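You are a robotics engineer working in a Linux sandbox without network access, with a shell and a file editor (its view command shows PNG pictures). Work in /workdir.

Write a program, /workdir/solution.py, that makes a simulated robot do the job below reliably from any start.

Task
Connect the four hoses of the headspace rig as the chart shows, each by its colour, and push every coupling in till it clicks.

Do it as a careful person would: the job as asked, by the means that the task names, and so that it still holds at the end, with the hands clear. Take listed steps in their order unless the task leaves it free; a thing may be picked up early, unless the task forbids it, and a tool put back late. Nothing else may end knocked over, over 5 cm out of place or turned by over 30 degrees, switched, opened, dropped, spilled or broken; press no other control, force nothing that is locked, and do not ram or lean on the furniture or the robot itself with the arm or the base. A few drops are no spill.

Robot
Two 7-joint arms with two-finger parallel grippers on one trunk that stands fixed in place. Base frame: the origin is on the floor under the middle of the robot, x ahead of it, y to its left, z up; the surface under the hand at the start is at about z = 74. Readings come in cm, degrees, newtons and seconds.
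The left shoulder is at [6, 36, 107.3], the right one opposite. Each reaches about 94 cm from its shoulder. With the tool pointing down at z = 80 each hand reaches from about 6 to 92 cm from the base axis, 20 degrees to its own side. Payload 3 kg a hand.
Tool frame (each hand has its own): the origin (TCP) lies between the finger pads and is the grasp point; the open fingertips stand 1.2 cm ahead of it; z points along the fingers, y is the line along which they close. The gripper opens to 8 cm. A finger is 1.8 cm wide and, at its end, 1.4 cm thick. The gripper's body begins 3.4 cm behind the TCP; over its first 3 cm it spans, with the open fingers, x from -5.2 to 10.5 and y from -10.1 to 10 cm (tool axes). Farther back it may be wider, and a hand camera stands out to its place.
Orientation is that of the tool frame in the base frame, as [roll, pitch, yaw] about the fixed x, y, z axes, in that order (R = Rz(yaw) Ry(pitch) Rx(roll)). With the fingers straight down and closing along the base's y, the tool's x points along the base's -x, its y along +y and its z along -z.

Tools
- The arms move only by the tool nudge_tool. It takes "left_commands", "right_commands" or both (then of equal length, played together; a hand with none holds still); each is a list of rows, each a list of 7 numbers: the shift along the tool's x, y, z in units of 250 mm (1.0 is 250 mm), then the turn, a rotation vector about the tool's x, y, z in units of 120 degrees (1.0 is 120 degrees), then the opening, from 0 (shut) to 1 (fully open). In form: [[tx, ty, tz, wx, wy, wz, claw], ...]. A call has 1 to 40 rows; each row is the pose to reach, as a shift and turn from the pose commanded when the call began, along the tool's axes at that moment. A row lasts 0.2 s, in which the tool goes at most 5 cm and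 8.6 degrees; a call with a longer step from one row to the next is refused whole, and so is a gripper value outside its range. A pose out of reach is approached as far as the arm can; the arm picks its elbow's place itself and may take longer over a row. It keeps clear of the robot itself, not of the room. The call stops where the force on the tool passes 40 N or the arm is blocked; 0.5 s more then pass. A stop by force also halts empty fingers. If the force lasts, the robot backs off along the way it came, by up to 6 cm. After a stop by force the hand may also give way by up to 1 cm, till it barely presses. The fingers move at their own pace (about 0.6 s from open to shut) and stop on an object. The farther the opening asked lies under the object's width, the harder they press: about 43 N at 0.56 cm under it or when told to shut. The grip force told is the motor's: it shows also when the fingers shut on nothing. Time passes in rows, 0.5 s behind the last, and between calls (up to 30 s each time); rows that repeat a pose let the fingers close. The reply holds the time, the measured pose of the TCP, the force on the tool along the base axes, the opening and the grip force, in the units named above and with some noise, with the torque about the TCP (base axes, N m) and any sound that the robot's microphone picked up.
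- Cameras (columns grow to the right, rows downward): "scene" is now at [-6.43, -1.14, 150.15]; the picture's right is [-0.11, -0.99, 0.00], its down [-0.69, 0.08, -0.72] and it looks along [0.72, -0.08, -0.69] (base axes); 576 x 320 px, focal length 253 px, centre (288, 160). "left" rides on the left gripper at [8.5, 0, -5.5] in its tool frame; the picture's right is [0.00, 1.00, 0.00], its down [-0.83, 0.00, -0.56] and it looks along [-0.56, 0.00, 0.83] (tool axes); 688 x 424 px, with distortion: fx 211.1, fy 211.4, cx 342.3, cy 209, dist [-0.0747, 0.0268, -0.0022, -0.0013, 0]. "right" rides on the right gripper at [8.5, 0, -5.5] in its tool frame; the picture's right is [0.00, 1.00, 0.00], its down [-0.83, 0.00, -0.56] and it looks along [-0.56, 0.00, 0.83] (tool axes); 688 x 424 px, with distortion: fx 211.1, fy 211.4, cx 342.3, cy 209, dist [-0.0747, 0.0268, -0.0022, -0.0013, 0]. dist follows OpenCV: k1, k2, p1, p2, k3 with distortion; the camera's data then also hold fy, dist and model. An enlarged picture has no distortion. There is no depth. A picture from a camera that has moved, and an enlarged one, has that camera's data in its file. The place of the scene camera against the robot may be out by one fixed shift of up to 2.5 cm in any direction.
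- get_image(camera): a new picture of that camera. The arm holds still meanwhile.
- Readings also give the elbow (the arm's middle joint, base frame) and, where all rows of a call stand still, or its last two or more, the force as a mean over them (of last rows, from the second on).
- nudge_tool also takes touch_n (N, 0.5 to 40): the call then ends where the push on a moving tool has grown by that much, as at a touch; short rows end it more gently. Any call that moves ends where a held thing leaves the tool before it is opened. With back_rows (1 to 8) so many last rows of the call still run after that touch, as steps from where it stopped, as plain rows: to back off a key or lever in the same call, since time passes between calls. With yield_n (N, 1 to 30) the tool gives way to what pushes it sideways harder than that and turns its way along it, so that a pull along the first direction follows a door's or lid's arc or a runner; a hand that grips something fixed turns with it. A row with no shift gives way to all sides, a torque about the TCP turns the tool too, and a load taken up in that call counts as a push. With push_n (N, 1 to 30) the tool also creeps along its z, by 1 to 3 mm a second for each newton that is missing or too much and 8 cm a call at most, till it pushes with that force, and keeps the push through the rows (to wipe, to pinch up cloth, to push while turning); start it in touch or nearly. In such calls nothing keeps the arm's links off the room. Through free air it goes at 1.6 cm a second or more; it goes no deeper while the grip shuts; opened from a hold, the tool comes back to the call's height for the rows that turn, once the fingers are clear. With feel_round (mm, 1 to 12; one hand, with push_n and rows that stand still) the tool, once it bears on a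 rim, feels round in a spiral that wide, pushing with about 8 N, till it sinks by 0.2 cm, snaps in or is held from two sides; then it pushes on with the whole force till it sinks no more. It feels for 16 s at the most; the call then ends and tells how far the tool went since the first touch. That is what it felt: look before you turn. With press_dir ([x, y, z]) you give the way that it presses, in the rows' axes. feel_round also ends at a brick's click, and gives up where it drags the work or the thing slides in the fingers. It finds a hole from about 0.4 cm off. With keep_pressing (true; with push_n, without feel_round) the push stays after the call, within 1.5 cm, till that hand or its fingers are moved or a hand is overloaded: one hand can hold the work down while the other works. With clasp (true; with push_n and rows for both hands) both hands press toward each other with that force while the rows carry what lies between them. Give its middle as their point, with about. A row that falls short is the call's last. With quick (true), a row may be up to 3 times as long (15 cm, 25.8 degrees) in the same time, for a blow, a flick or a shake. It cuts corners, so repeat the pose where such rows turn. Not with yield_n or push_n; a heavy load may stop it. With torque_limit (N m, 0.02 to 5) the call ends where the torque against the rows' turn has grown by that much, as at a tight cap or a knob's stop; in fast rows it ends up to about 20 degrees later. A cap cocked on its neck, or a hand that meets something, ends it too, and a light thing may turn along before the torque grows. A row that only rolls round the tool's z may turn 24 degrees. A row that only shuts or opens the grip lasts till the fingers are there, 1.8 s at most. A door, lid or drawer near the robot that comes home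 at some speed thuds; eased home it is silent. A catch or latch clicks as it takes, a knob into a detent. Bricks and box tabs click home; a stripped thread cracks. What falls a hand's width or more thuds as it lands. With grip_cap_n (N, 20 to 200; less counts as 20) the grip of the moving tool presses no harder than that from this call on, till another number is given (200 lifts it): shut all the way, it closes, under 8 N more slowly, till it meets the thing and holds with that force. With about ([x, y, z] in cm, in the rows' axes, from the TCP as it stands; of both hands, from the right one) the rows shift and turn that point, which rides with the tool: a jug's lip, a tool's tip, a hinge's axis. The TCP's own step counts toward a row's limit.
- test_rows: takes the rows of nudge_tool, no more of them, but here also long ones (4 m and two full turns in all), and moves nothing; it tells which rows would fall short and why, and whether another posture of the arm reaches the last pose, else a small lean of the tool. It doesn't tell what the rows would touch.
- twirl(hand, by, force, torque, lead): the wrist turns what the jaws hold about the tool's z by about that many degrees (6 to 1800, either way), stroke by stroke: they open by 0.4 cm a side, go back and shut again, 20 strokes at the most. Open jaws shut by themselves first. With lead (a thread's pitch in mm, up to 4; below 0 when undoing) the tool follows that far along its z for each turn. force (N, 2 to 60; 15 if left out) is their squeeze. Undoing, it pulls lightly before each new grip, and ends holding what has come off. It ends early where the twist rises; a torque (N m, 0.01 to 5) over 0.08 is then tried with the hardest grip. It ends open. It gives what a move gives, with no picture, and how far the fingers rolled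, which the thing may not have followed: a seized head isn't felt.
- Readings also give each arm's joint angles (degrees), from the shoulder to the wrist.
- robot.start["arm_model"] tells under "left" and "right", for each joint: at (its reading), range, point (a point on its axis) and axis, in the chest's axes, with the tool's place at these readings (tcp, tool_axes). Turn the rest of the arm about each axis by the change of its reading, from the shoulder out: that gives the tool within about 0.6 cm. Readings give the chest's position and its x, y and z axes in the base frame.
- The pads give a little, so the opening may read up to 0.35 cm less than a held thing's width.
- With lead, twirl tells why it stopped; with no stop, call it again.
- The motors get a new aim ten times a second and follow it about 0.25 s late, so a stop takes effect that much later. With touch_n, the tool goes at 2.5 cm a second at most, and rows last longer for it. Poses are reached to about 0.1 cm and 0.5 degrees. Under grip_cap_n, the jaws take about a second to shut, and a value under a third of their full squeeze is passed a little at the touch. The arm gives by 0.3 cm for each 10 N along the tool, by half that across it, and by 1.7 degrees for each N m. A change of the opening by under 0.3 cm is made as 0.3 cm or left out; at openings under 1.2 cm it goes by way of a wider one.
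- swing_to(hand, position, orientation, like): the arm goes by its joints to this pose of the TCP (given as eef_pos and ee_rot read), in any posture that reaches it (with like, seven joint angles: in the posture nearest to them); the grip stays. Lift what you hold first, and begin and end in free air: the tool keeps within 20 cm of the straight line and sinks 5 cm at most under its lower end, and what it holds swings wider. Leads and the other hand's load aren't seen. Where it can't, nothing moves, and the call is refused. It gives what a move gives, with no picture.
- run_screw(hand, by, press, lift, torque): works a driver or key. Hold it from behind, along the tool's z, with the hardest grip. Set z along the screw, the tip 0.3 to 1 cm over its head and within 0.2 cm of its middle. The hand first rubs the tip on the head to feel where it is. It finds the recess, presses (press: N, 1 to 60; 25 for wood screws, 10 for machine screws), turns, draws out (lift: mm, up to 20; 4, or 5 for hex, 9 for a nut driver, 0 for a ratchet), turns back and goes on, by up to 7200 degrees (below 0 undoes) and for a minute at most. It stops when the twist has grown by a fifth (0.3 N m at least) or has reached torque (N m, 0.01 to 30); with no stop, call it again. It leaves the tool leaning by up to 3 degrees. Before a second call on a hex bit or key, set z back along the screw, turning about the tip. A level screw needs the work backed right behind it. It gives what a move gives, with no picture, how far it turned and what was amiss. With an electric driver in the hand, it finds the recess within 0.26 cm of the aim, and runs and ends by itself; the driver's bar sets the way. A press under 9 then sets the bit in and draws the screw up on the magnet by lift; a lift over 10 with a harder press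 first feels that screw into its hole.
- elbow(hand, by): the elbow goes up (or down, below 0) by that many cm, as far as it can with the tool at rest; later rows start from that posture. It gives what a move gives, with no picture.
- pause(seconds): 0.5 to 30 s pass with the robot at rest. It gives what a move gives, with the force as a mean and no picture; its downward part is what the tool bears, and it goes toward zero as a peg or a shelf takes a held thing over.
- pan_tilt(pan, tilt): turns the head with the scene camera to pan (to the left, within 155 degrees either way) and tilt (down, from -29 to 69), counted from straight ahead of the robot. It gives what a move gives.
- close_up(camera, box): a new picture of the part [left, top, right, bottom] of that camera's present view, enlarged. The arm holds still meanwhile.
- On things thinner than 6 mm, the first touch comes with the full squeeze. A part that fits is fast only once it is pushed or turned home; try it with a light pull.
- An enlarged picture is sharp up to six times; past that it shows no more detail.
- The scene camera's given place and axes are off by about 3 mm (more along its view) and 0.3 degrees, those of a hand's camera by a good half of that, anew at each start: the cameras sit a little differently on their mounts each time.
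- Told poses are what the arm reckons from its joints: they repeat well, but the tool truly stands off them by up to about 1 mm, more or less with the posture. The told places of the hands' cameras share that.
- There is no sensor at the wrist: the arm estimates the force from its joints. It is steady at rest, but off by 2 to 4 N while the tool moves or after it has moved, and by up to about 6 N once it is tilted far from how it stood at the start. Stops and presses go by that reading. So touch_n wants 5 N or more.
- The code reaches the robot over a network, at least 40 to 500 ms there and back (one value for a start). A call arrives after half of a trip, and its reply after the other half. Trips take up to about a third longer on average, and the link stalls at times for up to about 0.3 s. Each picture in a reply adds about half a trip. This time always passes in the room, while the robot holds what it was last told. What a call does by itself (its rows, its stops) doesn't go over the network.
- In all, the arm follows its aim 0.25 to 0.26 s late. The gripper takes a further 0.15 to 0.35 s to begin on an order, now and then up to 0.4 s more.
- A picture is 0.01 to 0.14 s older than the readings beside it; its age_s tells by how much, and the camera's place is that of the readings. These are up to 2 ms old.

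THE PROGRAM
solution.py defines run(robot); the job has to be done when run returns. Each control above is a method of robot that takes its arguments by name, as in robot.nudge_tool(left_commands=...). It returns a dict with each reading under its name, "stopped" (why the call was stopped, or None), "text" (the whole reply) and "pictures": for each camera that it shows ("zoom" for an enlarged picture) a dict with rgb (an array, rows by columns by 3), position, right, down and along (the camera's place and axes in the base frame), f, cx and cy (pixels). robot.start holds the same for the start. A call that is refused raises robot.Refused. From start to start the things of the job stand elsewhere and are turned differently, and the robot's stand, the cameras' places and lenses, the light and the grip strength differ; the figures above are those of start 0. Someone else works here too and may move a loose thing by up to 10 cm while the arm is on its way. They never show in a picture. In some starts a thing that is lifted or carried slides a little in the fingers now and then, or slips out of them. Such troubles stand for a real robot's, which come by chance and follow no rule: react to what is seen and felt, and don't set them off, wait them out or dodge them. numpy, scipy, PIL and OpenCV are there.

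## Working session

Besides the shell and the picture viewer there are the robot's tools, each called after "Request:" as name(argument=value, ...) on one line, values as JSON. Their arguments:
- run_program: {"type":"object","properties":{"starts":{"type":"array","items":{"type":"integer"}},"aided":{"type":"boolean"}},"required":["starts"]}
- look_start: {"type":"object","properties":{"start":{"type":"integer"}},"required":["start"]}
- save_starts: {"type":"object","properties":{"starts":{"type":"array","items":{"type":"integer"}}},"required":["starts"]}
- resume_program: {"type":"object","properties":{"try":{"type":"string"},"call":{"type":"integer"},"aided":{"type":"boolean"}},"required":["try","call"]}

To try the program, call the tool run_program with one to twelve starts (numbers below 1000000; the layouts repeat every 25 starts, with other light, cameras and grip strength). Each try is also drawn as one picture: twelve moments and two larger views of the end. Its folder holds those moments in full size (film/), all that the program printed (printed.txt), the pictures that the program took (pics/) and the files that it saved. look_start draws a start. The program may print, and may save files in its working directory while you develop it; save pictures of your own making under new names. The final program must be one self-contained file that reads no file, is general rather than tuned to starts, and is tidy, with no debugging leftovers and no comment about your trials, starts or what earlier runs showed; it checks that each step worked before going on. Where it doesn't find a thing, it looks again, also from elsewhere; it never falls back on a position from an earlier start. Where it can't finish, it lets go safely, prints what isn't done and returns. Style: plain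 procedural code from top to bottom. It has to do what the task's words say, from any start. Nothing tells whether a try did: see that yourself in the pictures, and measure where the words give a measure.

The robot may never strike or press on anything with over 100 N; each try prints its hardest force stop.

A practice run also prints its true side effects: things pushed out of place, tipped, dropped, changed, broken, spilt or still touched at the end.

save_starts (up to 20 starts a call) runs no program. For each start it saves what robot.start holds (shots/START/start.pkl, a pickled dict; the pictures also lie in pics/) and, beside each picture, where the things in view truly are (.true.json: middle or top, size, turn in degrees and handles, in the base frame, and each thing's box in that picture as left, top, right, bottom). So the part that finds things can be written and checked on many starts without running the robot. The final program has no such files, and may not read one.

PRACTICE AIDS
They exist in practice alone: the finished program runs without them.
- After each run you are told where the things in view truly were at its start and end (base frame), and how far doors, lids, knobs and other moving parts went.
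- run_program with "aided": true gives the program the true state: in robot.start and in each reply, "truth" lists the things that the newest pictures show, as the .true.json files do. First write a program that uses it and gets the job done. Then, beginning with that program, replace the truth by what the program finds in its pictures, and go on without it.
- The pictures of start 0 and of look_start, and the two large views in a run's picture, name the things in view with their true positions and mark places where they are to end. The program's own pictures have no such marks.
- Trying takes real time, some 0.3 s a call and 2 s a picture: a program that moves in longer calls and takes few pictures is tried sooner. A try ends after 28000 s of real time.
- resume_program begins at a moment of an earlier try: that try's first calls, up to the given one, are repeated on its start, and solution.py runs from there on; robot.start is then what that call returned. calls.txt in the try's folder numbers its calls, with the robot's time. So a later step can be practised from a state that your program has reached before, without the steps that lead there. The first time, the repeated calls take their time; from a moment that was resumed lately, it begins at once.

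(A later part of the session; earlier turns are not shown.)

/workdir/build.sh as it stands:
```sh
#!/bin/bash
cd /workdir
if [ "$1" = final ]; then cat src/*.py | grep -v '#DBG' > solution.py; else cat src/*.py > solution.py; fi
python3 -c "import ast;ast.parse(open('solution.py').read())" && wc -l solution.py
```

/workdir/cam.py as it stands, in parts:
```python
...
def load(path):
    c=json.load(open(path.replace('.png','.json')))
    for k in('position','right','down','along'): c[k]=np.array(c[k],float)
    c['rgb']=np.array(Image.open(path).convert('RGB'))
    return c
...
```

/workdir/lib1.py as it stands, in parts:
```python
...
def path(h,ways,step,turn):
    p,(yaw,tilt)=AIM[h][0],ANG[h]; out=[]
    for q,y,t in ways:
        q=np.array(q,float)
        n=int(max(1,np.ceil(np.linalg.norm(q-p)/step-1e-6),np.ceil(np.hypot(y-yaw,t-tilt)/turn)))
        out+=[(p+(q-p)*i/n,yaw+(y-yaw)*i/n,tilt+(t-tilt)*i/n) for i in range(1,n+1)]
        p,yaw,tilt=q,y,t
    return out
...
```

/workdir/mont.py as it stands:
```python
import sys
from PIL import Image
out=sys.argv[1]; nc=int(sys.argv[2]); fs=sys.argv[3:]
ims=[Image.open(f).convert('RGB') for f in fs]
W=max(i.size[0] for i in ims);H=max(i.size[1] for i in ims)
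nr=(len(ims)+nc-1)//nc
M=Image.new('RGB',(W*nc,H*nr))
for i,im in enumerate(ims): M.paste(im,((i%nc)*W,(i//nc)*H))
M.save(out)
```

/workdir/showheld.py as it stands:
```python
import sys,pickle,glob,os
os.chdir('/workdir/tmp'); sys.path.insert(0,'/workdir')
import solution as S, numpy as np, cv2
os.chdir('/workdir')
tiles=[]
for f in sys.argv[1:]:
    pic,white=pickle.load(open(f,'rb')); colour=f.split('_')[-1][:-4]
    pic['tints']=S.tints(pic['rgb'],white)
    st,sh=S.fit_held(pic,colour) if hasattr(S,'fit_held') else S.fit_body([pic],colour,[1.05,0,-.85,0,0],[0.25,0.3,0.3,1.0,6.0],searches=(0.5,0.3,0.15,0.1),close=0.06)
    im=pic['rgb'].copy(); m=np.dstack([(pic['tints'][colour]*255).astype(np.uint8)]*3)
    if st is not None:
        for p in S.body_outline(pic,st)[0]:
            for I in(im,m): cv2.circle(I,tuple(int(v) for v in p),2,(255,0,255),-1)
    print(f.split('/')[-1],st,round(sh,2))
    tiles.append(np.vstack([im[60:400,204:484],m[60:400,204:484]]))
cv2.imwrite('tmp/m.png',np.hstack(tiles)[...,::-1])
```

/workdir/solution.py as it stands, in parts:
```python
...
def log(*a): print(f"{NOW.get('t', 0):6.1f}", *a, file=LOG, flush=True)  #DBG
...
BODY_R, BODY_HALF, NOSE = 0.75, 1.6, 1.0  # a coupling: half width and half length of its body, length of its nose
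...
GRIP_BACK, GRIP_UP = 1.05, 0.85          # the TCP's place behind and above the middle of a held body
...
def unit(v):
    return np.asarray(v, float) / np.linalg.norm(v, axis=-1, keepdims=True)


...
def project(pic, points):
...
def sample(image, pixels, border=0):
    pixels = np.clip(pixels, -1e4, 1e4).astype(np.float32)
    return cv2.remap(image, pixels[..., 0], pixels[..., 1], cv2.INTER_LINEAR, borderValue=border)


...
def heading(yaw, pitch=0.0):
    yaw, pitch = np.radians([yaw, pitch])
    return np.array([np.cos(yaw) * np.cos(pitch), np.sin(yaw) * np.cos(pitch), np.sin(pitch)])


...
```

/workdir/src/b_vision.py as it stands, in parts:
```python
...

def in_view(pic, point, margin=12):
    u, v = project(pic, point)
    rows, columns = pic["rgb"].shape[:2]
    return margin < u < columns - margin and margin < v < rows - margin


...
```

```bash
cd /workdir && R=runs/008_start1; python3 showheld.py $R/d0039.9_held_left_blue.pkl $R/d0057.2_held_left_blue.pkl $R/d0161.8_held_right_red.pkl $R/d0270.2_held_right_yellow.pkl $R/d0370.4_held_left_green.pkl $R/d0414.7_held_left_green.pkl; cat runs/008_start1/log.txt | cut -c1-200 | sed -n 150,175p
```

```text
d0039.9_held_left_blue.pkl [ 1.89  0.16 -1.05  1.25 -4.27] 0.67
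d0057.2_held_left_blue.pkl [ 1.46  0.08 -0.89  0.8  -5.22] 0.53
d0161.8_held_right_red.pkl [ 1.31  0.06 -1.   -0.22  1.32] 0.91
d0270.2_held_right_yellow.pkl [ 1.67  0.02 -0.96 -0.5   1.68] 0.86
d0370.4_held_left_green.pkl [ 0.95  0.09 -0.93  0.65  3.39] 0.78
d0414.7_held_left_green.pkl [ 2.2   0.11 -0.97  1.02 -3.63] 0.73
 395.8 grasp port 1 {'at': array([66.84, 15.95, 75.6 ]), 'yaw': 19.96, 'opening': 3.0, 'fingers': 2.85, 'body': 1.15, 'score': 6.6, 'back': 1.05, 'twist': 0.0}
 395.8 hand left
 399.6 port left 1 [75.66 19.68 78.47] [75.56 19.68 78.5 ]
 401.9 above [67.7  16.18 74.87 22.15  0.86] 0.86
 407.1 grip 1.39 [66.77 15.88 75.55] [-0.8 -1.3  0.6]
 408.7 held [ 2.18  0.08 -0.99  0.37 -4.22] 0.70 w 1.39 tcp [66.85 15.82 78.09] [([68.0, 16.3, 77.4], 19.0, 87), ([74.3, -1.8, 78.3], 1.0, 87)]
 414.7 held [ 2.39  0.16 -1.02  2.82 -2.93] 0.81 w 1.39 tcp [68.72 19.56 79.37] [([70.0, 19.6, 78.6], 0.0, 87), ([74.3, -1.7, 78.3], 1.0, 88)]
 417.6   push -0.70 -0.71 [0.1 0.  0.3] [-0.71  0.03 -0.04] False
 418.6   push -0.45 -0.48 [-0.1  0.6 -0.2] [-0.48  0.01 -0.01] False
 419.5   push -0.20 -0.22 [-0.5  0.9 -0.3] [-0.22  0.03 -0.03] False
 420.5   push 0.05 0.07 [-0.6  0.9  0. ] [ 0.07  0.02 -0.01] False
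 421.4   push 0.30 0.26 [-0.4  1.3  0.1] [ 0.26 -0.02 -0.04] False
 422.4   push 0.55 0.58 [-0.1  0.2 -0.3] [ 0.58  0.04 -0.04] False
 423.4   push 0.80 0.58 [-6.8  1.   1.4] [ 0.58  0.03 -0.04] False
 424.4   push 1.05 0.58 [-14.8   2.2   2.5] [ 0.58  0.02 -0.06] False
 425.3   push 1.30 0.58 [-22.4   2.9   5.2] [ 0.58  0.   -0.06] False
 427.7 held [ 2.42  0.14 -1.05  3.59 -2.94] 0.80 w 1.39 tcp [68.62 19.45 79.4 ] [([69.9, 19.5, 78.7], 0.0, 90), ([74.3, -1.7, 78.2], 0.0, 89)]
 430.8   push -0.70 -0.72 [-0.8  0.9  0.9] [-0.72 -0.   -0.08] False
 431.7   push -0.45 -0.40 [-0.5 -0.6  0.3] [-0.4  -0.02 -0.01] False
 432.7   push -0.20 -0.20 [0.1 0.1 0.3] [-0.2  -0.03 -0.03] False
 433.7   push 0.05 0.02 [-0.3  0.5  0.8] [ 0.02  0.01 -0.05] False
 434.6   push 0.30 0.33 [0.2 0.9 0.4] [ 0.33 -0.01 -0.03] False
 435.6   push 0.55 0.59 [0.2 0.9 0.9] [ 0.59  0.05 -0.06] False
 436.6   push 0.80 0.62 [-6.7  2.   2.1] [ 0.62 -0.02 -0.06] False
 437.5   push 1.05 0.62 [-15.5   1.8   3.8] [ 0.62 -0.02 -0.06] False
 438.5   push 1.30 0.63 [-20.5   2.3   3.6] [ 0.63 -0.03 -0.07] False
```

View /workdir/tmp/m.png

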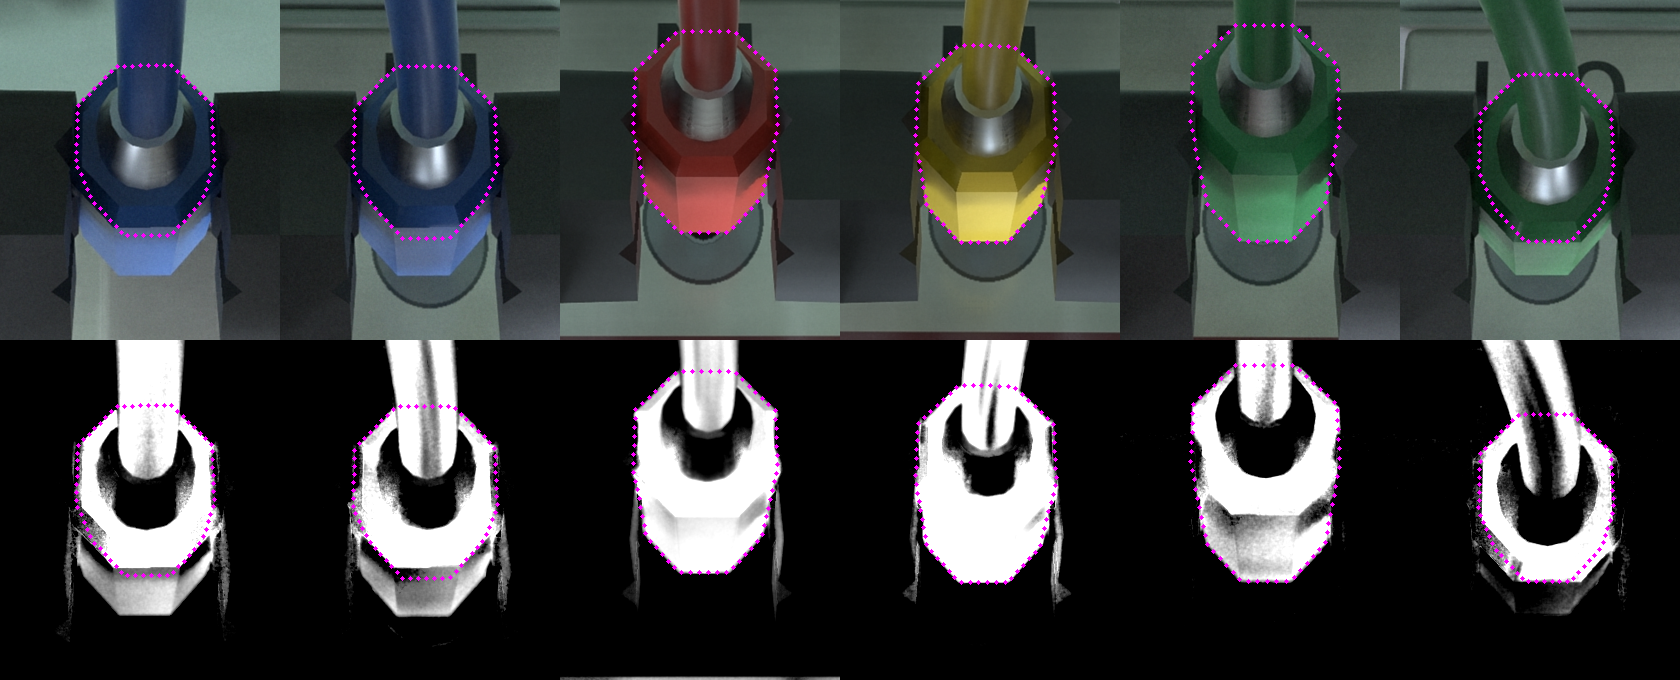

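```bash
cd /workdir && cat > theld.py <<'EOF'
import sys,pickle,glob,os,re
os.chdir('/workdir/tmp'); sys.path.insert(0,'/workdir')
import solution as S, numpy as np, cv2
os.chdir('/workdir')
np.set_printoptions(precision=2,suppress=True,linewidth=200)
R='runs/008_start1'
fs=sorted(glob.glob(R+'/d*_held_*.pkl'))[:27]
for f in fs[::3]+fs[25:26]:
    pic,white=pickle.load(open(f,'rb')); colour=f.split('_')[-1][:-4]
    rgb=cv2.GaussianBlur(pic['rgb'].astype(np.float32),(0,0),1.5)/np.float32(white)
    hsv=cv2.cvtColor(rgb,cv2.COLOR_RGB2HSV)
    u=int(S.project(pic,[1,0.05,0])[0])
    print(f.split('/')[-1],u)
    print(' '.join(f"{int(hsv[v,u,0])}/{hsv[v,u,1]:.2f}" for v in range(240,380,10)))
EOF
python3 theld.py
```

```text
d0039.9_held_left_blue.pkl 342
287/0.12 225/0.46 221/0.55 222/0.67 221/0.66 240/0.28 237/0.34 233/0.39 233/0.38 232/0.39 342/0.11 343/0.12 340/0.12 348/0.12
d0105.3_held_left_blue.pkl 336
256/0.19 222/0.58 221/0.60 221/0.68 225/0.55 247/0.25 243/0.29 237/0.33 239/0.32 239/0.29 196/0.02 172/0.01 168/0.01 345/0.04
d0153.1_held_right_red.pkl 352
358/0.54 358/0.55 359/0.56 358/0.56 358/0.56 358/0.51 353/0.10 350/0.10 350/0.09 347/0.10 348/0.09 349/0.09 350/0.09 352/0.09
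d0198.5_held_right_red.pkl 347
0/0.70 354/0.42 354/0.44 356/0.50 357/0.54 357/0.54 329/0.04 310/0.03 289/0.02 264/0.02 27/0.44 26/0.45 27/0.45 27/0.45
d0252.0_held_right_yellow.pkl 346
38/0.80 36/0.75 32/0.60 34/0.63 35/0.63 34/0.62 33/0.51 8/0.08 5/0.08 8/0.08 6/0.08 276/0.05 275/0.05 271/0.05
d0310.5_held_right_yellow.pkl 353
39/0.79 30/0.48 28/0.45 31/0.52 35/0.64 36/0.68 4/0.16 0/0.11 0/0.11 2/0.12 2/0.12 4/0.12 3/0.12 4/0.12
d0356.6_held_left_green.pkl 344
106/0.16 113/0.17 122/0.19 121/0.20 123/0.20 126/0.22 120/0.16 10/0.06 17/0.07 12/0.06 17/0.05 278/0.02 238/0.03 222/0.04
d0408.7_held_left_green.pkl 348
300/0.11 296/0.10 288/0.08 135/0.42 135/0.44 136/0.45 136/0.24 123/0.13 122/0.16 131/0.25 21/0.07 6/0.03 253/0.04 248/0.05
d0440.9_held_left_green.pkl 349
300/0.11 292/0.11 292/0.08 135/0.41 136/0.42 137/0.41 134/0.28 120/0.09 123/0.10 130/0.18 5/0.05 8/0.05 6/0.06 355/0.23
d0454.2_held_left_green.pkl 348
299/0.10 302/0.10 294/0.11 137/0.25 133/0.38 137/0.40 138/0.39 113/0.11 122/0.16 249/0.04 260/0.05 212/0.05 12/0.07 15/0.06
```

```bash
cd /workdir && cat > t4.py <<'EOF'
import sys,pickle,glob,os,re
os.chdir('/workdir/tmp'); sys.path.insert(0,'/workdir')
import solution as S, numpy as np, cv2
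os.chdir('/workdir')
from scipy.optimize import minimize
np.set_printoptions(precision=3,suppress=True,linewidth=200)
R='runs/008_start1/'
def ring(state,along,r,octa,a0,a1,n):
    t=np.radians(np.linspace(a0,a1,n))
    axis=S.heading(0,state[3]); side=np.array([0,1.,0]); up=np.cross(axis,side)
    if octa:
        f=np.round(t/(np.pi/4))*(np.pi/4); rr=r/np.cos(t-f)
    else: f=t; rr=np.full(n,r)
    p=state[:3]+along*axis+rr[:,None]*(np.sin(t)[:,None]*side+np.cos(t)[:,None]*up)
    nrm=np.sin(f)[:,None]*side+np.cos(f)[:,None]*up
    return p,nrm
def model(state,d):
    ch,R_,rf,rb,fl,re,hl=d
    return [ring(state,-1.6+ch,R_,1,-160,160,48),ring(state,-1.6,rf,1,-65,65,20),ring(state,-1.6,rb,0,-100,100,24),ring(state,-1.6-fl,re,0,-100,100,20),ring(state,1.6-ch,R_,1,-60,60,24)]
items=[('d0161.8_held_right_red.pkl',[0.98,.08,-.88,0]),('d0270.2_held_right_yellow.pkl',[1.35,.04,-.86,0]),('d0205.2_held_right_red.pkl',[1.09,.03,-.82,0]),('d0317.8_held_right_yellow.pkl',[1.0,.06,-.8,0])]
pics=[]
for f,tr in items:
    pic,white=pickle.load(open(R+f,'rb')); pics.append(pic)
    print(pic['position'],pic['f'])
def tensor(pic,s):
    L=cv2.GaussianBlur(np.log(pic['rgb'].astype(np.float32)+12),(0,0),s)
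    gx=cv2.Sobel(L,cv2.CV_32F,1,0)/8*s; gy=cv2.Sobel(L,cv2.CV_32F,0,1)/8*s
    return np.dstack([(gx*gx).sum(2),(gx*gy).sum(2),(gy*gy).sum(2)])
def score(pic,J,st,d):
    m=model(st,d); p=np.vstack([a for a,b in m]); n=np.vstack([b for a,b in m])
    px=S.project(pic,p); q=S.unit(S.project(pic,p+0.01*n)-px)
    j=S.sample(J,px[None])[0]
    g=np.sqrt(np.maximum(j[:,0]*q[:,0]**2+2*j[:,1]*q[:,0]*q[:,1]+j[:,2]*q[:,1]**2,0))
    return np.mean(g/(g+0.15))
d=np.array([0.15,0.75,0.62,0.5,1.0,0.33,0]); sts=[np.array(t)+[0.36,0,-0.12,0] for f,t in items]
for s in(4,2.5,1.5):
    Js=[tensor(p,s) for p in pics]
    for it in range(3):
        sts=[minimize(lambda v:-score(p,J,np.r_[st[0],v[:2],v[2]*30],d),np.r_[st[1:3],st[3]/30],method='Nelder-Mead',options=dict(initial_simplex=np.r_[st[1:3],st[3]/30]+np.vstack([np.zeros(3),np.eye(3)*.03]))).x for p,J,st in zip(pics,Js,sts)]
        sts=[np.r_[t[0]+0.36,v[:2],v[2]*30] for v,(f,t) in zip(sts,items)]
        d=minimize(lambda d:-sum(score(p,J,st,d) for p,J,st in zip(pics,Js,sts)),d,method='Nelder-Mead',options=dict(initial_simplex=d+np.vstack([np.zeros(7),np.eye(7)*.03]))).x
    print(s,d,sts)
T=[]
for p,st in zip(pics,sts):
    im=cv2.resize(p['rgb'],None,fx=1.5,fy=1.5)
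    for a,b in model(st,d):
        for q in S.project(p,a): cv2.circle(im,(int(q[0]*1.5),int(q[1]*1.5)),1,(255,0,255),-1)
    T.append(im[80:520,360:680])
cv2.imwrite('tmp/m.png',np.hstack(T)[...,::-1])
EOF
python3 t4.py
```

```text
[-9.92   0.039  1.89 ] 922.8
[-9.897  0.005  1.897] 922.8
[-9.863 -0.001  1.924] 922.8
[-9.91   0.024  1.89 ] 922.8
4 [0.19  0.772 0.626 0.466 1.047 0.364 0.039] [array([ 1.34 ,  0.07 , -1.023,  0.867]), array([ 1.71 ,  0.035, -0.968,  0.582]), array([ 1.45 ,  0.036, -0.952,  0.59 ]), array([ 1.36 ,  0.054, -0.967,  0.843])]
2.5 [0.187 0.772 0.625 0.471 0.979 0.35  0.116] [array([ 1.34 ,  0.07 , -1.024,  1.024]), array([ 1.71 ,  0.038, -0.969,  0.584]), array([ 1.45 ,  0.036, -0.954,  0.632]), array([ 1.36 ,  0.054, -0.969,  0.918])]
1.5 [0.189 0.775 0.625 0.473 0.953 0.345 0.161] [array([ 1.34 ,  0.071, -1.026,  1.017]), array([ 1.71 ,  0.038, -0.971,  0.554]), array([ 1.45 ,  0.035, -0.955,  0.567]), array([ 1.36 ,  0.055, -0.969,  0.913])]
```

View /workdir/tmp/m.png

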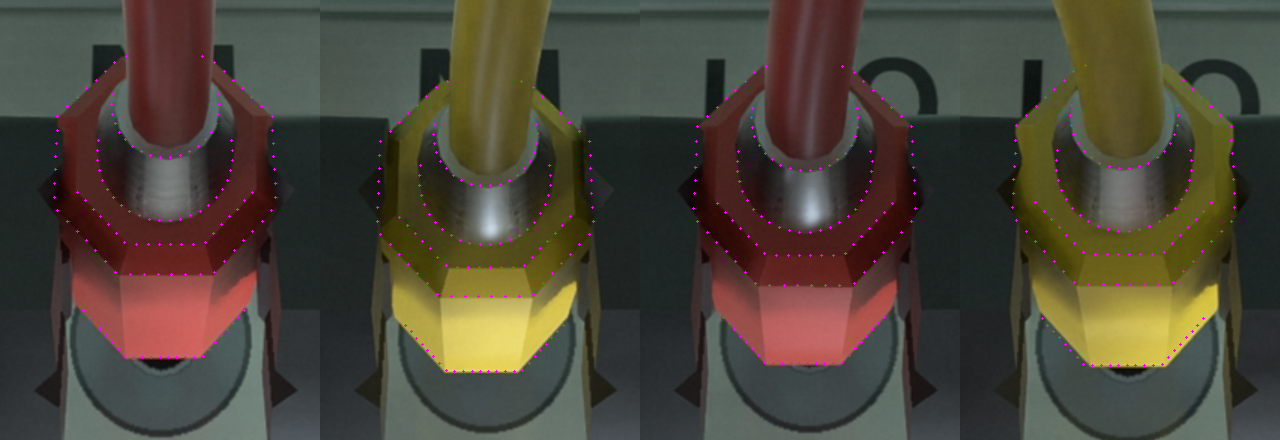

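```bash
cd /workdir && python3 - <<'EOF'
s=open('src/b_vision.py').read()
new='''def rear_view_edges():
    """Edges of a coupling as seen from behind: each point's place (ahead of the rear face, aside, up) and its normal."""
    places, normals = [], []
    for ahead, radius, sides, spans in ((0.19, 0.765, 8, ((-62, 62), (118, 152), (-152, -118))), (0.0, 0.617, 8, ((-62, 62),)),
                                        (0.0, 0.467, 360, ((-100, 100),)), (-0.95, 0.34, 360, ((-100, 100),)), (3.01, 0.765, 8, ((-60, 60),))):
        turn = np.radians(np.concatenate([np.linspace(a, b, int((b - a) * radius / 5)) for a, b in spans]))
        face = np.round(turn * sides / (2 * np.pi)) * 2 * np.pi / sides
        reach = radius / np.cos(turn - face)
        places.append(np.c_[np.full(len(turn), ahead), reach * np.sin(turn), reach * np.cos(turn)])
        normals.append(np.c_[np.sin(face), np.cos(face)])
    return np.concatenate(places), np.concatenate(normals)


def edge_strength(rgb, blur):
    shade = cv2.GaussianBlur(np.log(rgb.astype(np.float32) + 12), (0, 0), blur)
    du, dv = (cv2.Sobel(shade, cv2.CV_32F, k, 1 - k) * blur / 8 for k in (1, 0))
    return np.dstack([(du * du).sum(2), (du * dv).sum(2), (dv * dv).sum(2)])


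def fit_held(pic):
    """State of the coupling between the fingers, and how well its edges fit. The picture's place is counted from the TCP."""
    places, normals = rear_view_edges()
    normals = normals * [np.sign(pic["right"][1]), np.sign(pic["down"][2])]
    scale = pic["f"] / 920

    def rear(trials):
        ahead, aside, drop = trials[:, :3].T
        return np.c_[ahead, aside, drop - 0.28 * ahead]

    def fit(edges, trials, chosen=slice(None)):
        pitch = np.radians(trials[:, 3:])
        (ahead, aside, up), (nu, nv) = places[chosen].T, normals[chosen].T
        points = rear(trials)[:, None] + np.stack(np.broadcast_arrays(ahead * np.cos(pitch) - up * np.sin(pitch), aside, ahead * np.sin(pitch) + up * np.cos(pitch)), -1)
        uu, uv, vv = np.moveaxis(sample(edges, project(pic, points)), -1, 0)
        across, along = (np.sqrt(np.maximum(uu * a * a + 2 * uv * a * b + vv * b * b, 0)) for a, b in ((nu, nv), (nv, -nu)))
        strength = np.maximum(across - along, 0)
        return np.mean(strength / (strength + 0.05), axis=1)

    def around(middle, *spans):
        return middle + np.stack(np.meshgrid(*spans), -1).reshape(-1, 4)

    coarse, fine = edge_strength(pic["rgb"], 4 * scale), edge_strength(pic["rgb"], 2 * scale)
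    trials = around(np.array([GRIP_BACK - BODY_HALF, 0, -1.0, 0]), [-0.8, 0, 0.8], np.linspace(-0.3, 0.3, 11), np.linspace(-1.2, 1.2, 49), [0])
    scores = fit(coarse, trials, np.abs(places[:, 0]) < 0.5)
    results = []
    for _ in range(3):
        best = trials[np.argmax(scores)]
        scores[np.abs(trials[:, 2] - best[2]) < 0.08] = 0
        near = around(best, [-0.4, 0, 0.4], [-0.03, 0, 0.03], np.linspace(-0.06, 0.06, 5), np.arange(-36, 37, 1.5))
        best = near[np.argmax(fit(coarse, near))]
        for size in (1, 1, 0.5, 0.5, 0.25):
            near = around(best, *np.outer([0.4, 0.03, 0.03, 1.5], size * np.linspace(-1, 1, 5)))
            found = fit(fine, near)
            best = near[np.argmax(found)]
        results.append((found.max() - 0.001 * abs(best[3]), best))
    score, best = max(results, key=lambda r: r[0])
    return np.r_[rear(best[None])[0] + BODY_HALF * heading(0, best[3]), 0.0, best[3]], score


def in_view('''
s=s.replace('def in_view(',new,1)
open('src/b_vision.py','w').write(s)
EOF
./build.sh
cat > showheld.py <<'EOF'
import sys,pickle,glob,os,time
os.chdir('/workdir/tmp'); sys.path.insert(0,'/workdir')
import solution as S, numpy as np, cv2
os.chdir('/workdir')
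tiles=[]
for f in sys.argv[1:]:
    pic,white=pickle.load(open(f,'rb'))
    t0=time.time(); st,sh=S.fit_held(pic)
    im=pic['rgb'].copy()
    pl,_=S.rear_view_edges(); ax=S.heading(0,st[4]); up=S.heading(0,st[4]+90)
    for p in S.project(pic,st[:3]+(pl[:,:1]-S.BODY_HALF)*ax+pl[:,1:2]*[0,1,0]+pl[:,2:]*up): cv2.circle(im,tuple(int(v) for v in p),1,(255,0,255),-1)
    print(f.split('/')[-1],st,round(sh,2),'nose z %.2f'%(st[2]+2.6*ax[2]),'%.2fs'%(time.time()-t0))
    tiles.append(im[40:380,234:454])
n=8
while len(tiles)%n and len(tiles)>n: tiles.append(tiles[0]*0)
cv2.imwrite('tmp/m.png',np.vstack([np.hstack(tiles[i:i+n]) for i in range(0,len(tiles),n)])[...,::-1])
EOF
python3 showheld.py $(ls runs/008_start1/d*held*.pkl | head -24)
```

```text
948 solution.py
d0039.9_held_left_blue.pkl [ 0.95  0.13 -0.57  0.    0.94] 0.77 nose z -0.53 0.12s
d0057.2_held_left_blue.pkl [ 0.85  0.06 -0.53  0.    0.94] 0.75 nose z -0.49 0.12s
d0068.4_held_left_blue.pkl [ 0.8   0.06 -0.44  0.    1.69] 0.78 nose z -0.37 0.13s
d0105.3_held_left_blue.pkl [ 0.75  0.18 -0.56  0.    0.75] 0.76 nose z -0.52 0.12s
d0114.3_held_left_blue.pkl [ 0.8   0.05 -0.57  0.    0.94] 0.74 nose z -0.53 0.12s
d0123.2_held_left_blue.pkl [ 0.85  0.04 -0.54  0.    1.12] 0.77 nose z -0.49 0.12s
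d0153.1_held_right_red.pkl [ 1.25  0.02 -0.99  0.    0.94] 0.75 nose z -0.94 0.12s
d0161.8_held_right_red.pkl [ 1.3   0.07 -1.01  0.    1.12] 0.77 nose z -0.96 0.12s
d0170.7_held_right_red.pkl [ 1.2   0.09 -1.01  0.    0.94] 0.77 nose z -0.97 0.12s
d0198.5_held_right_red.pkl [ 1.25  0.08 -0.95  0.    0.56] 0.78 nose z -0.92 0.12s
d0205.2_held_right_red.pkl [ 1.4   0.03 -0.93  0.    0.75] 0.78 nose z -0.90 0.12s
d0215.0_held_right_red.pkl [ 1.3   0.06 -0.94  0.    0.56] 0.79 nose z -0.92 0.12s
d0252.0_held_right_yellow.pkl [ 1.4   0.09 -0.91  0.    0.38] 0.78 nose z -0.89 0.12s
d0270.2_held_right_yellow.pkl [ 1.6   0.03 -0.94  0.    0.75] 0.76 nose z -0.90 0.12s
d0279.0_held_right_yellow.pkl [ 1.5   0.06 -0.92  0.    0.38] 0.77 nose z -0.90 0.12s
d0310.5_held_right_yellow.pkl [ 1.2   0.   -0.91  0.    0.56] 0.74 nose z -0.89 0.12s
d0317.8_held_right_yellow.pkl [ 1.2   0.05 -0.93  0.    0.75] 0.76 nose z -0.90 0.12s
d0325.9_held_right_yellow.pkl [ 1.25  0.05 -0.96  0.    1.31] 0.77 nose z -0.90 0.13s
d0356.6_held_left_green.pkl [ 0.8   0.1  -0.94  0.    2.62] 0.67 nose z -0.82 0.13s
d0370.4_held_left_green.pkl [ 0.85  0.06 -0.9   0.    2.62] 0.66 nose z -0.78 0.12s
d0380.4_held_left_green.pkl [ 0.85  0.04 -0.89  0.    4.31] 0.69 nose z -0.70 0.12s
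d0408.7_held_left_green.pkl [ 0.85  0.06 -0.45  0.   -1.88] 0.65 nose z -0.54 0.12s
d0414.7_held_left_green.pkl [ 0.8   0.07 -0.43  0.   -1.69] 0.72 nose z -0.50 0.12s
d0427.7_held_left_green.pkl [ 0.9   0.04 -0.45  0.   -1.12] 0.7 nose z -0.50 0.12s
```

View /workdir/tmp/m.png

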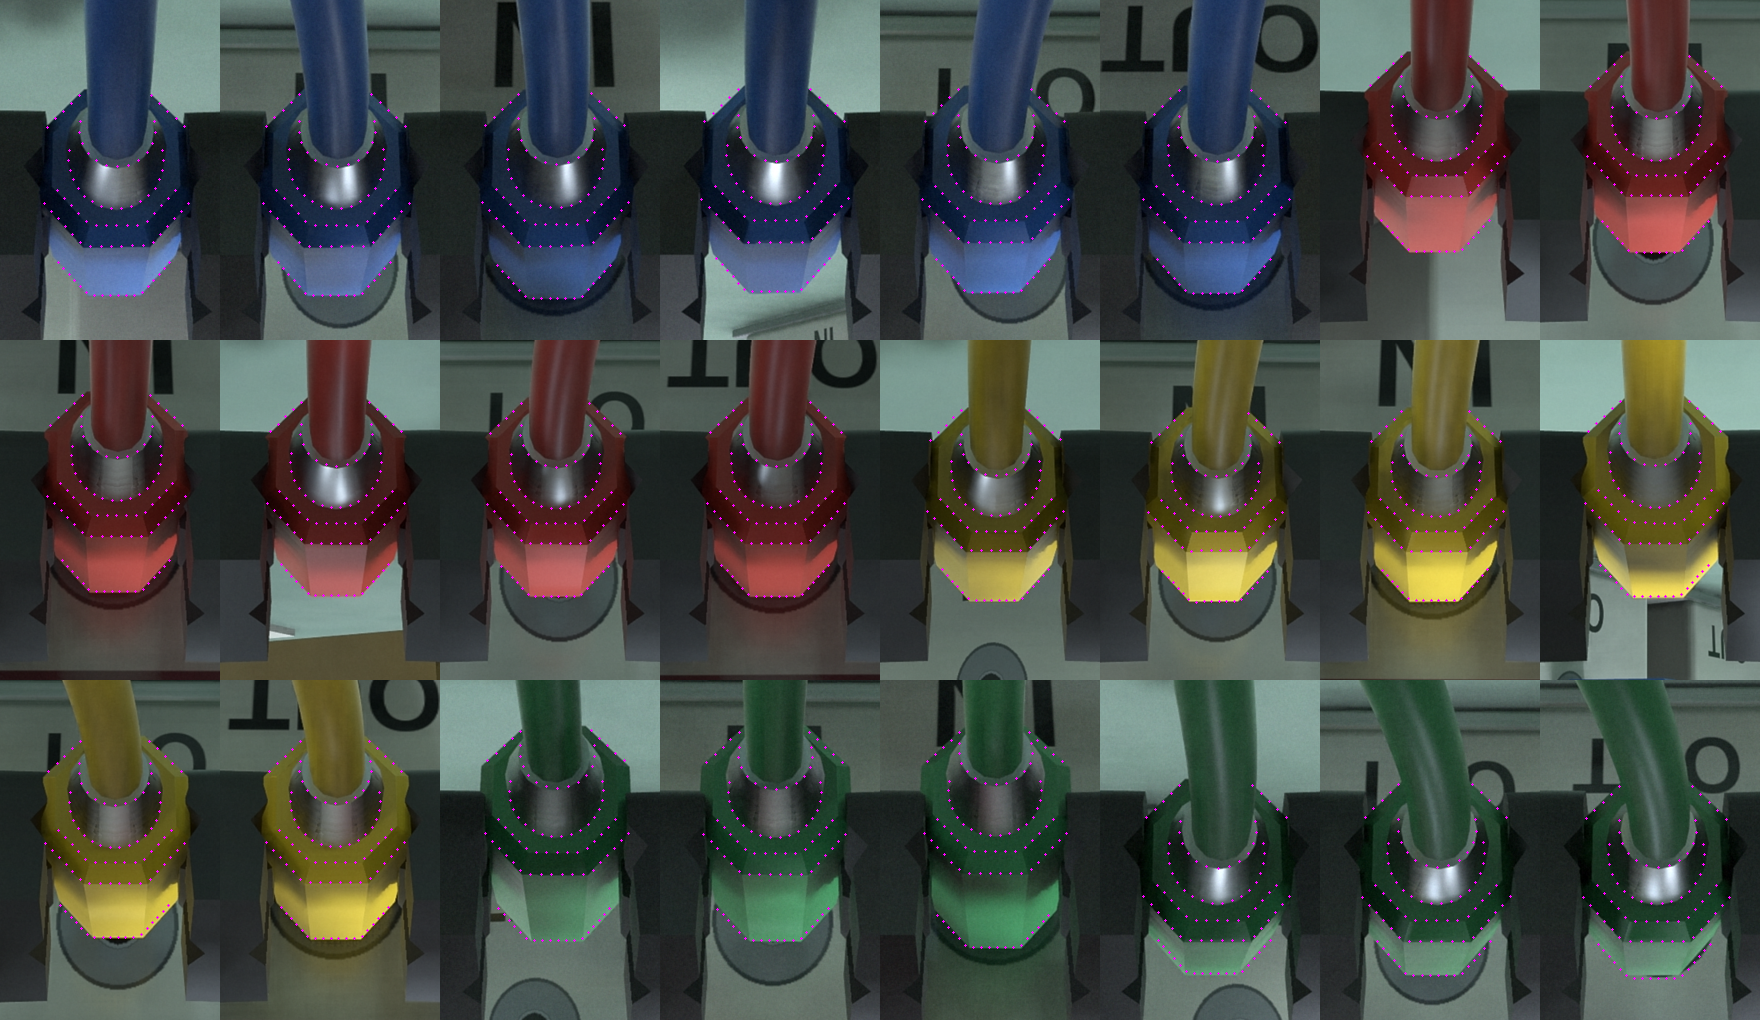

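```bash
cd /workdir && ls runs/008_start1/map* | head -12; python3 mont.py tmp/m.png 3 runs/008_start1/map0020.8.jpg runs/008_start1/map0185.5.jpg runs/008_start1/map0231.9.jpg runs/008_start1/map0295.7.jpg runs/008_start1/map0341.3.jpg runs/008_start1/map0395.8.jpg
```

```text
runs/008_start1/map0020.8.jpg
runs/008_start1/map0085.3.jpg
runs/008_start1/map0139.0.jpg
runs/008_start1/map0185.5.jpg
runs/008_start1/map0231.9.jpg
runs/008_start1/map0295.7.jpg
runs/008_start1/map0341.3.jpg
runs/008_start1/map0395.8.jpg
runs/008_start1/map0503.4.jpg
runs/008_start1/map0608.6.jpg
runs/008_start1/map0713.6.jpg
runs/008_start1/map0818.5.jpg
```

View /workdir/tmp/m.png

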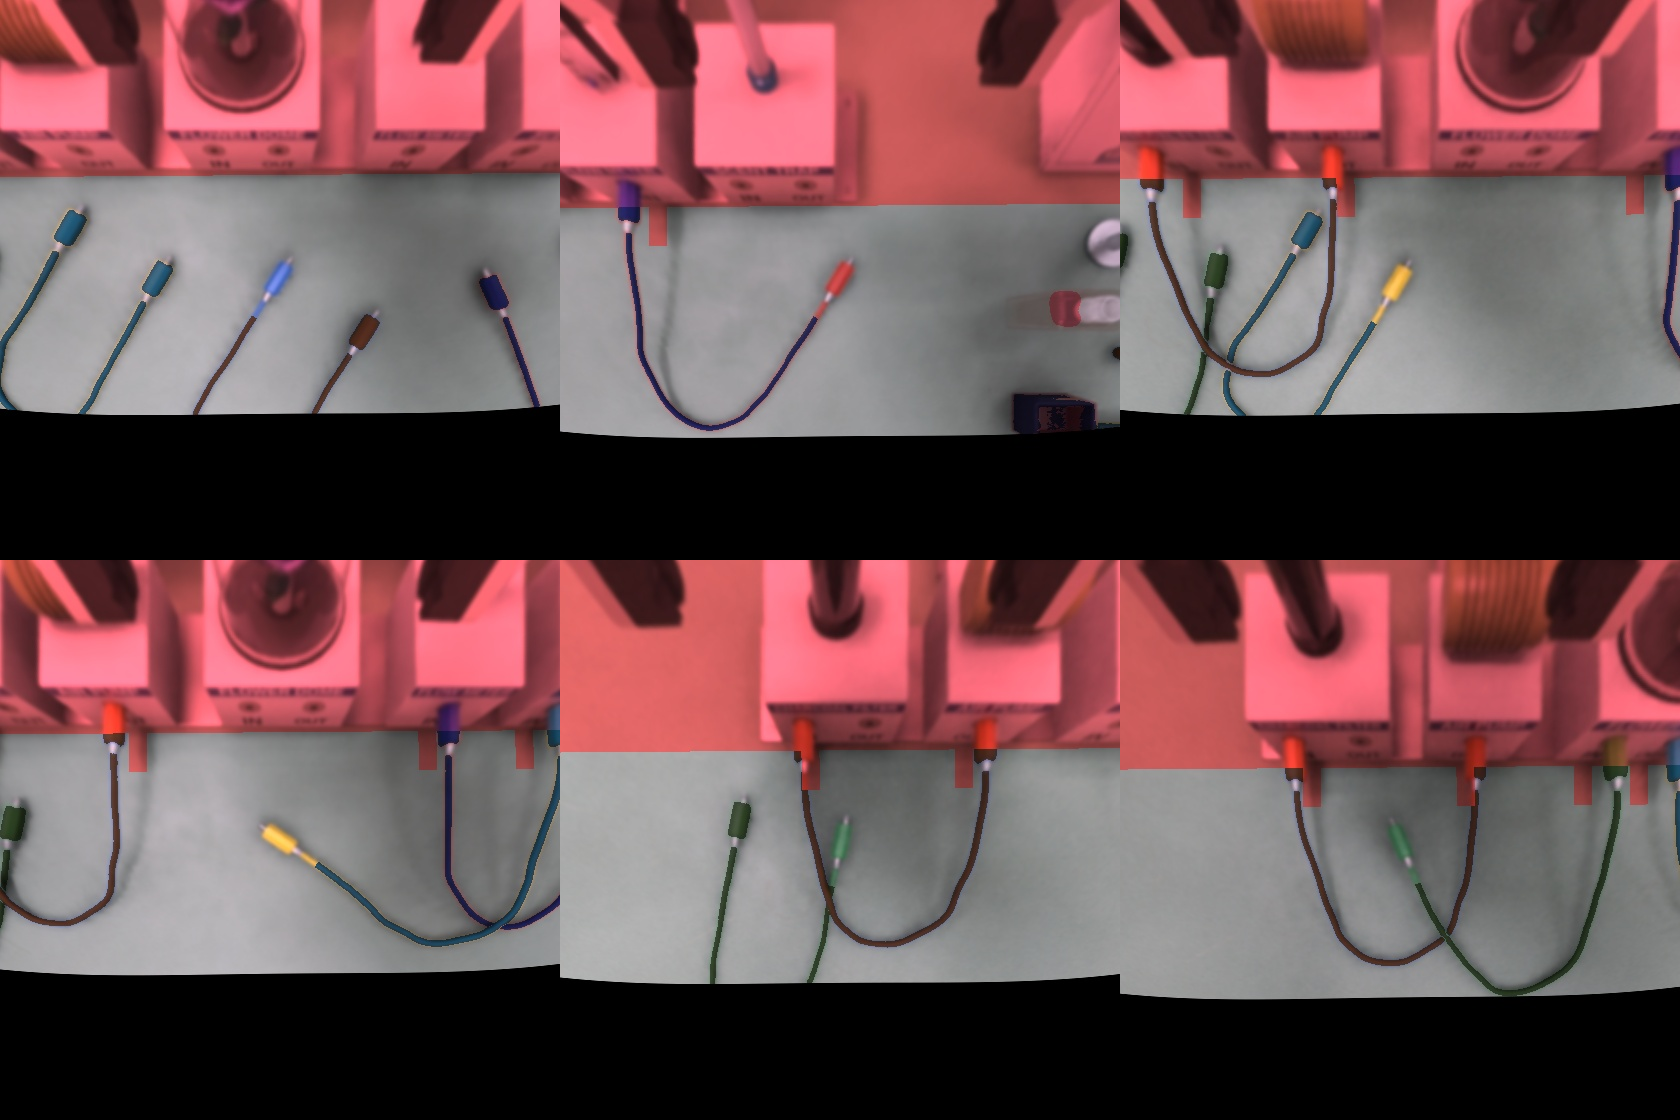

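```bash
cd /workdir && grep -n -E " 6[6-9]\.[0-9]" runs/008_start1/calls.txt | cut -c1-160 | head; head -3 runs/008_start1/calls.txt | cut -c1-200
cat > solution.py <<'EOF'
import numpy as np
from scipy.spatial.transform import Rotation
def run(robot):
    r=robot.start
    R=Rotation.from_euler("xyz",r["left_ee_rot"],degrees=True).as_matrix()
    def go(dx,o=0.0):
        d=R.T@np.array([dx,0,0])/25
        r=robot.nudge_tool(left_commands=[[*d,0,0,0,o]]*1)
        print(dx,r["left_eef_pos"],r["left_wrist_force"],r["stopped"],[l for l in r["text"].splitlines() if "heard" in l])
        return r
    go(-0.9)
    for i in range(9): go(-0.15)
    go(0,0.4)
    robot.pause(seconds=2)
    print([(t["centre"],t["tilt"]) for t in robot.get_image(camera="left")["truth"] if "blue hose coupling" in t["name"]])
EOF
```

```text
45:45 66.4 s nudge_tool
46:46 67.4 s nudge_tool
47:47 68.4 s nudge_tool
48:48 68.4 s close_up
49:49 69.4 s nudge_tool
1 1.4 s nudge_tool
2 3.0 s nudge_tool
3 3.1 s close_up
```

Request:
resume_program(try="008_start1", call=47, aided=true)

```text
start 1: the program ran to its end; ended at 81 s after 13 calls; force stops 0; side effects: none; picture: runs/009_start1/film.png
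truly, at the start (base frame, cm): blue hose middle [52.4, -5.2, 74.4]; blue hose coupling middle [65.1, -7.3, 74.7], turned -122.0 degrees; blue hose coupling middle [59.8, -15.8, 74.7], turned -122.0 degrees; green hose middle [55.7, 29.4, 74.4]; green hose coupling middle [68.3, 31.9, 74.7], turned -102.0 degrees; green hose coupling middle [66.3, 22.1, 74.7], turned -102.0 degrees; yellow hose middle [57.3, 14.9, 74.4]; yellow hose coupling middle [70.1, 13.3, 74.7], turned -120.0 degrees; yellow hose coupling middle [65.1, 4.7, 74.7], turned -120.0 degrees; red hose middle [54.9, -38.0, 74.4]; red hose coupling middle [63.8, -28.6, 74.7], turned -66.0 degrees; red hose coupling middle [67.8, -37.8, 74.7], turned -66.0 degrees
truly, at the end (base frame, cm): blue hose middle [58.8, 17.7, 75.7]; blue hose coupling middle [74.3, 25.3, 78.3], turned -90.0 degrees; blue hose coupling middle [59.8, 0.0, 74.7], turned -157.0 degrees; green hose middle [55.7, 29.4, 74.4]; green hose coupling middle [68.3, 31.9, 74.7], turned -102.0 degrees; green hose coupling middle [66.3, 22.1, 74.7], turned -102.0 degrees; yellow hose middle [57.5, 15.2, 74.4]; yellow hose coupling middle [70.1, 13.3, 74.7], turned -120.0 degrees; yellow hose coupling middle [65.1, 4.7, 74.7], turned -120.0 degrees; red hose middle [54.9, -38.0, 74.4]; red hose coupling middle [63.8, -28.6, 74.7], turned -66.0 degrees; red hose coupling middle [67.8, -37.8, 74.7], turned -66.0 degrees; leather sleeve middle [55.0, -57.5, 75.8], turned -90.0 degrees; gold shoulder plate middle [52.0, -65.5, 74.6], turned -90.0 degrees; square flacon middle [65.0, -56.5, 78.5], turned -90.0 degrees; blue neck insert middle [61.0, -65.5, 74.7], turned -90.0 degrees
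-0.9 [73.1, 25.22, 79.18] [-2.7, -0.8, -0.2] None []
-0.15 [73.1, 25.22, 79.17] [0.3, -2.2, -1.4] None []
-0.15 [73.1, 25.22, 79.17] [5.5, -1.4, -2.5] None []
-0.15 [73.1, 25.22, 79.16] [9.5, -1.6, -3.2] None []
-0.15 [73.1, 25.22, 79.16] [16.1, -2.2, -6.2] None []
-0.15 [73.1, 25.22, 79.16] [19.6, -2.6, -7.4] None []
-0.15 [73.09, 25.24, 79.19] [25.4, -3.1, -8.8] None []
-0.15 [73.08, 25.24, 79.18] [27.9, -3.0, -8.3] None []
-0.15 [73.08, 25.25, 79.18] [30.5, -3.3, -9.1] None []
-0.15 [73.06, 25.26, 79.22] [35.5, -3.8, -9.7] None []
0 [73.06, 25.26, 79.24] [-0.5, 0.1, 1.5] None []
[([74.3, 25.3, 78.3], 87), ([59.8, 0.0, 74.7], 90)]
```

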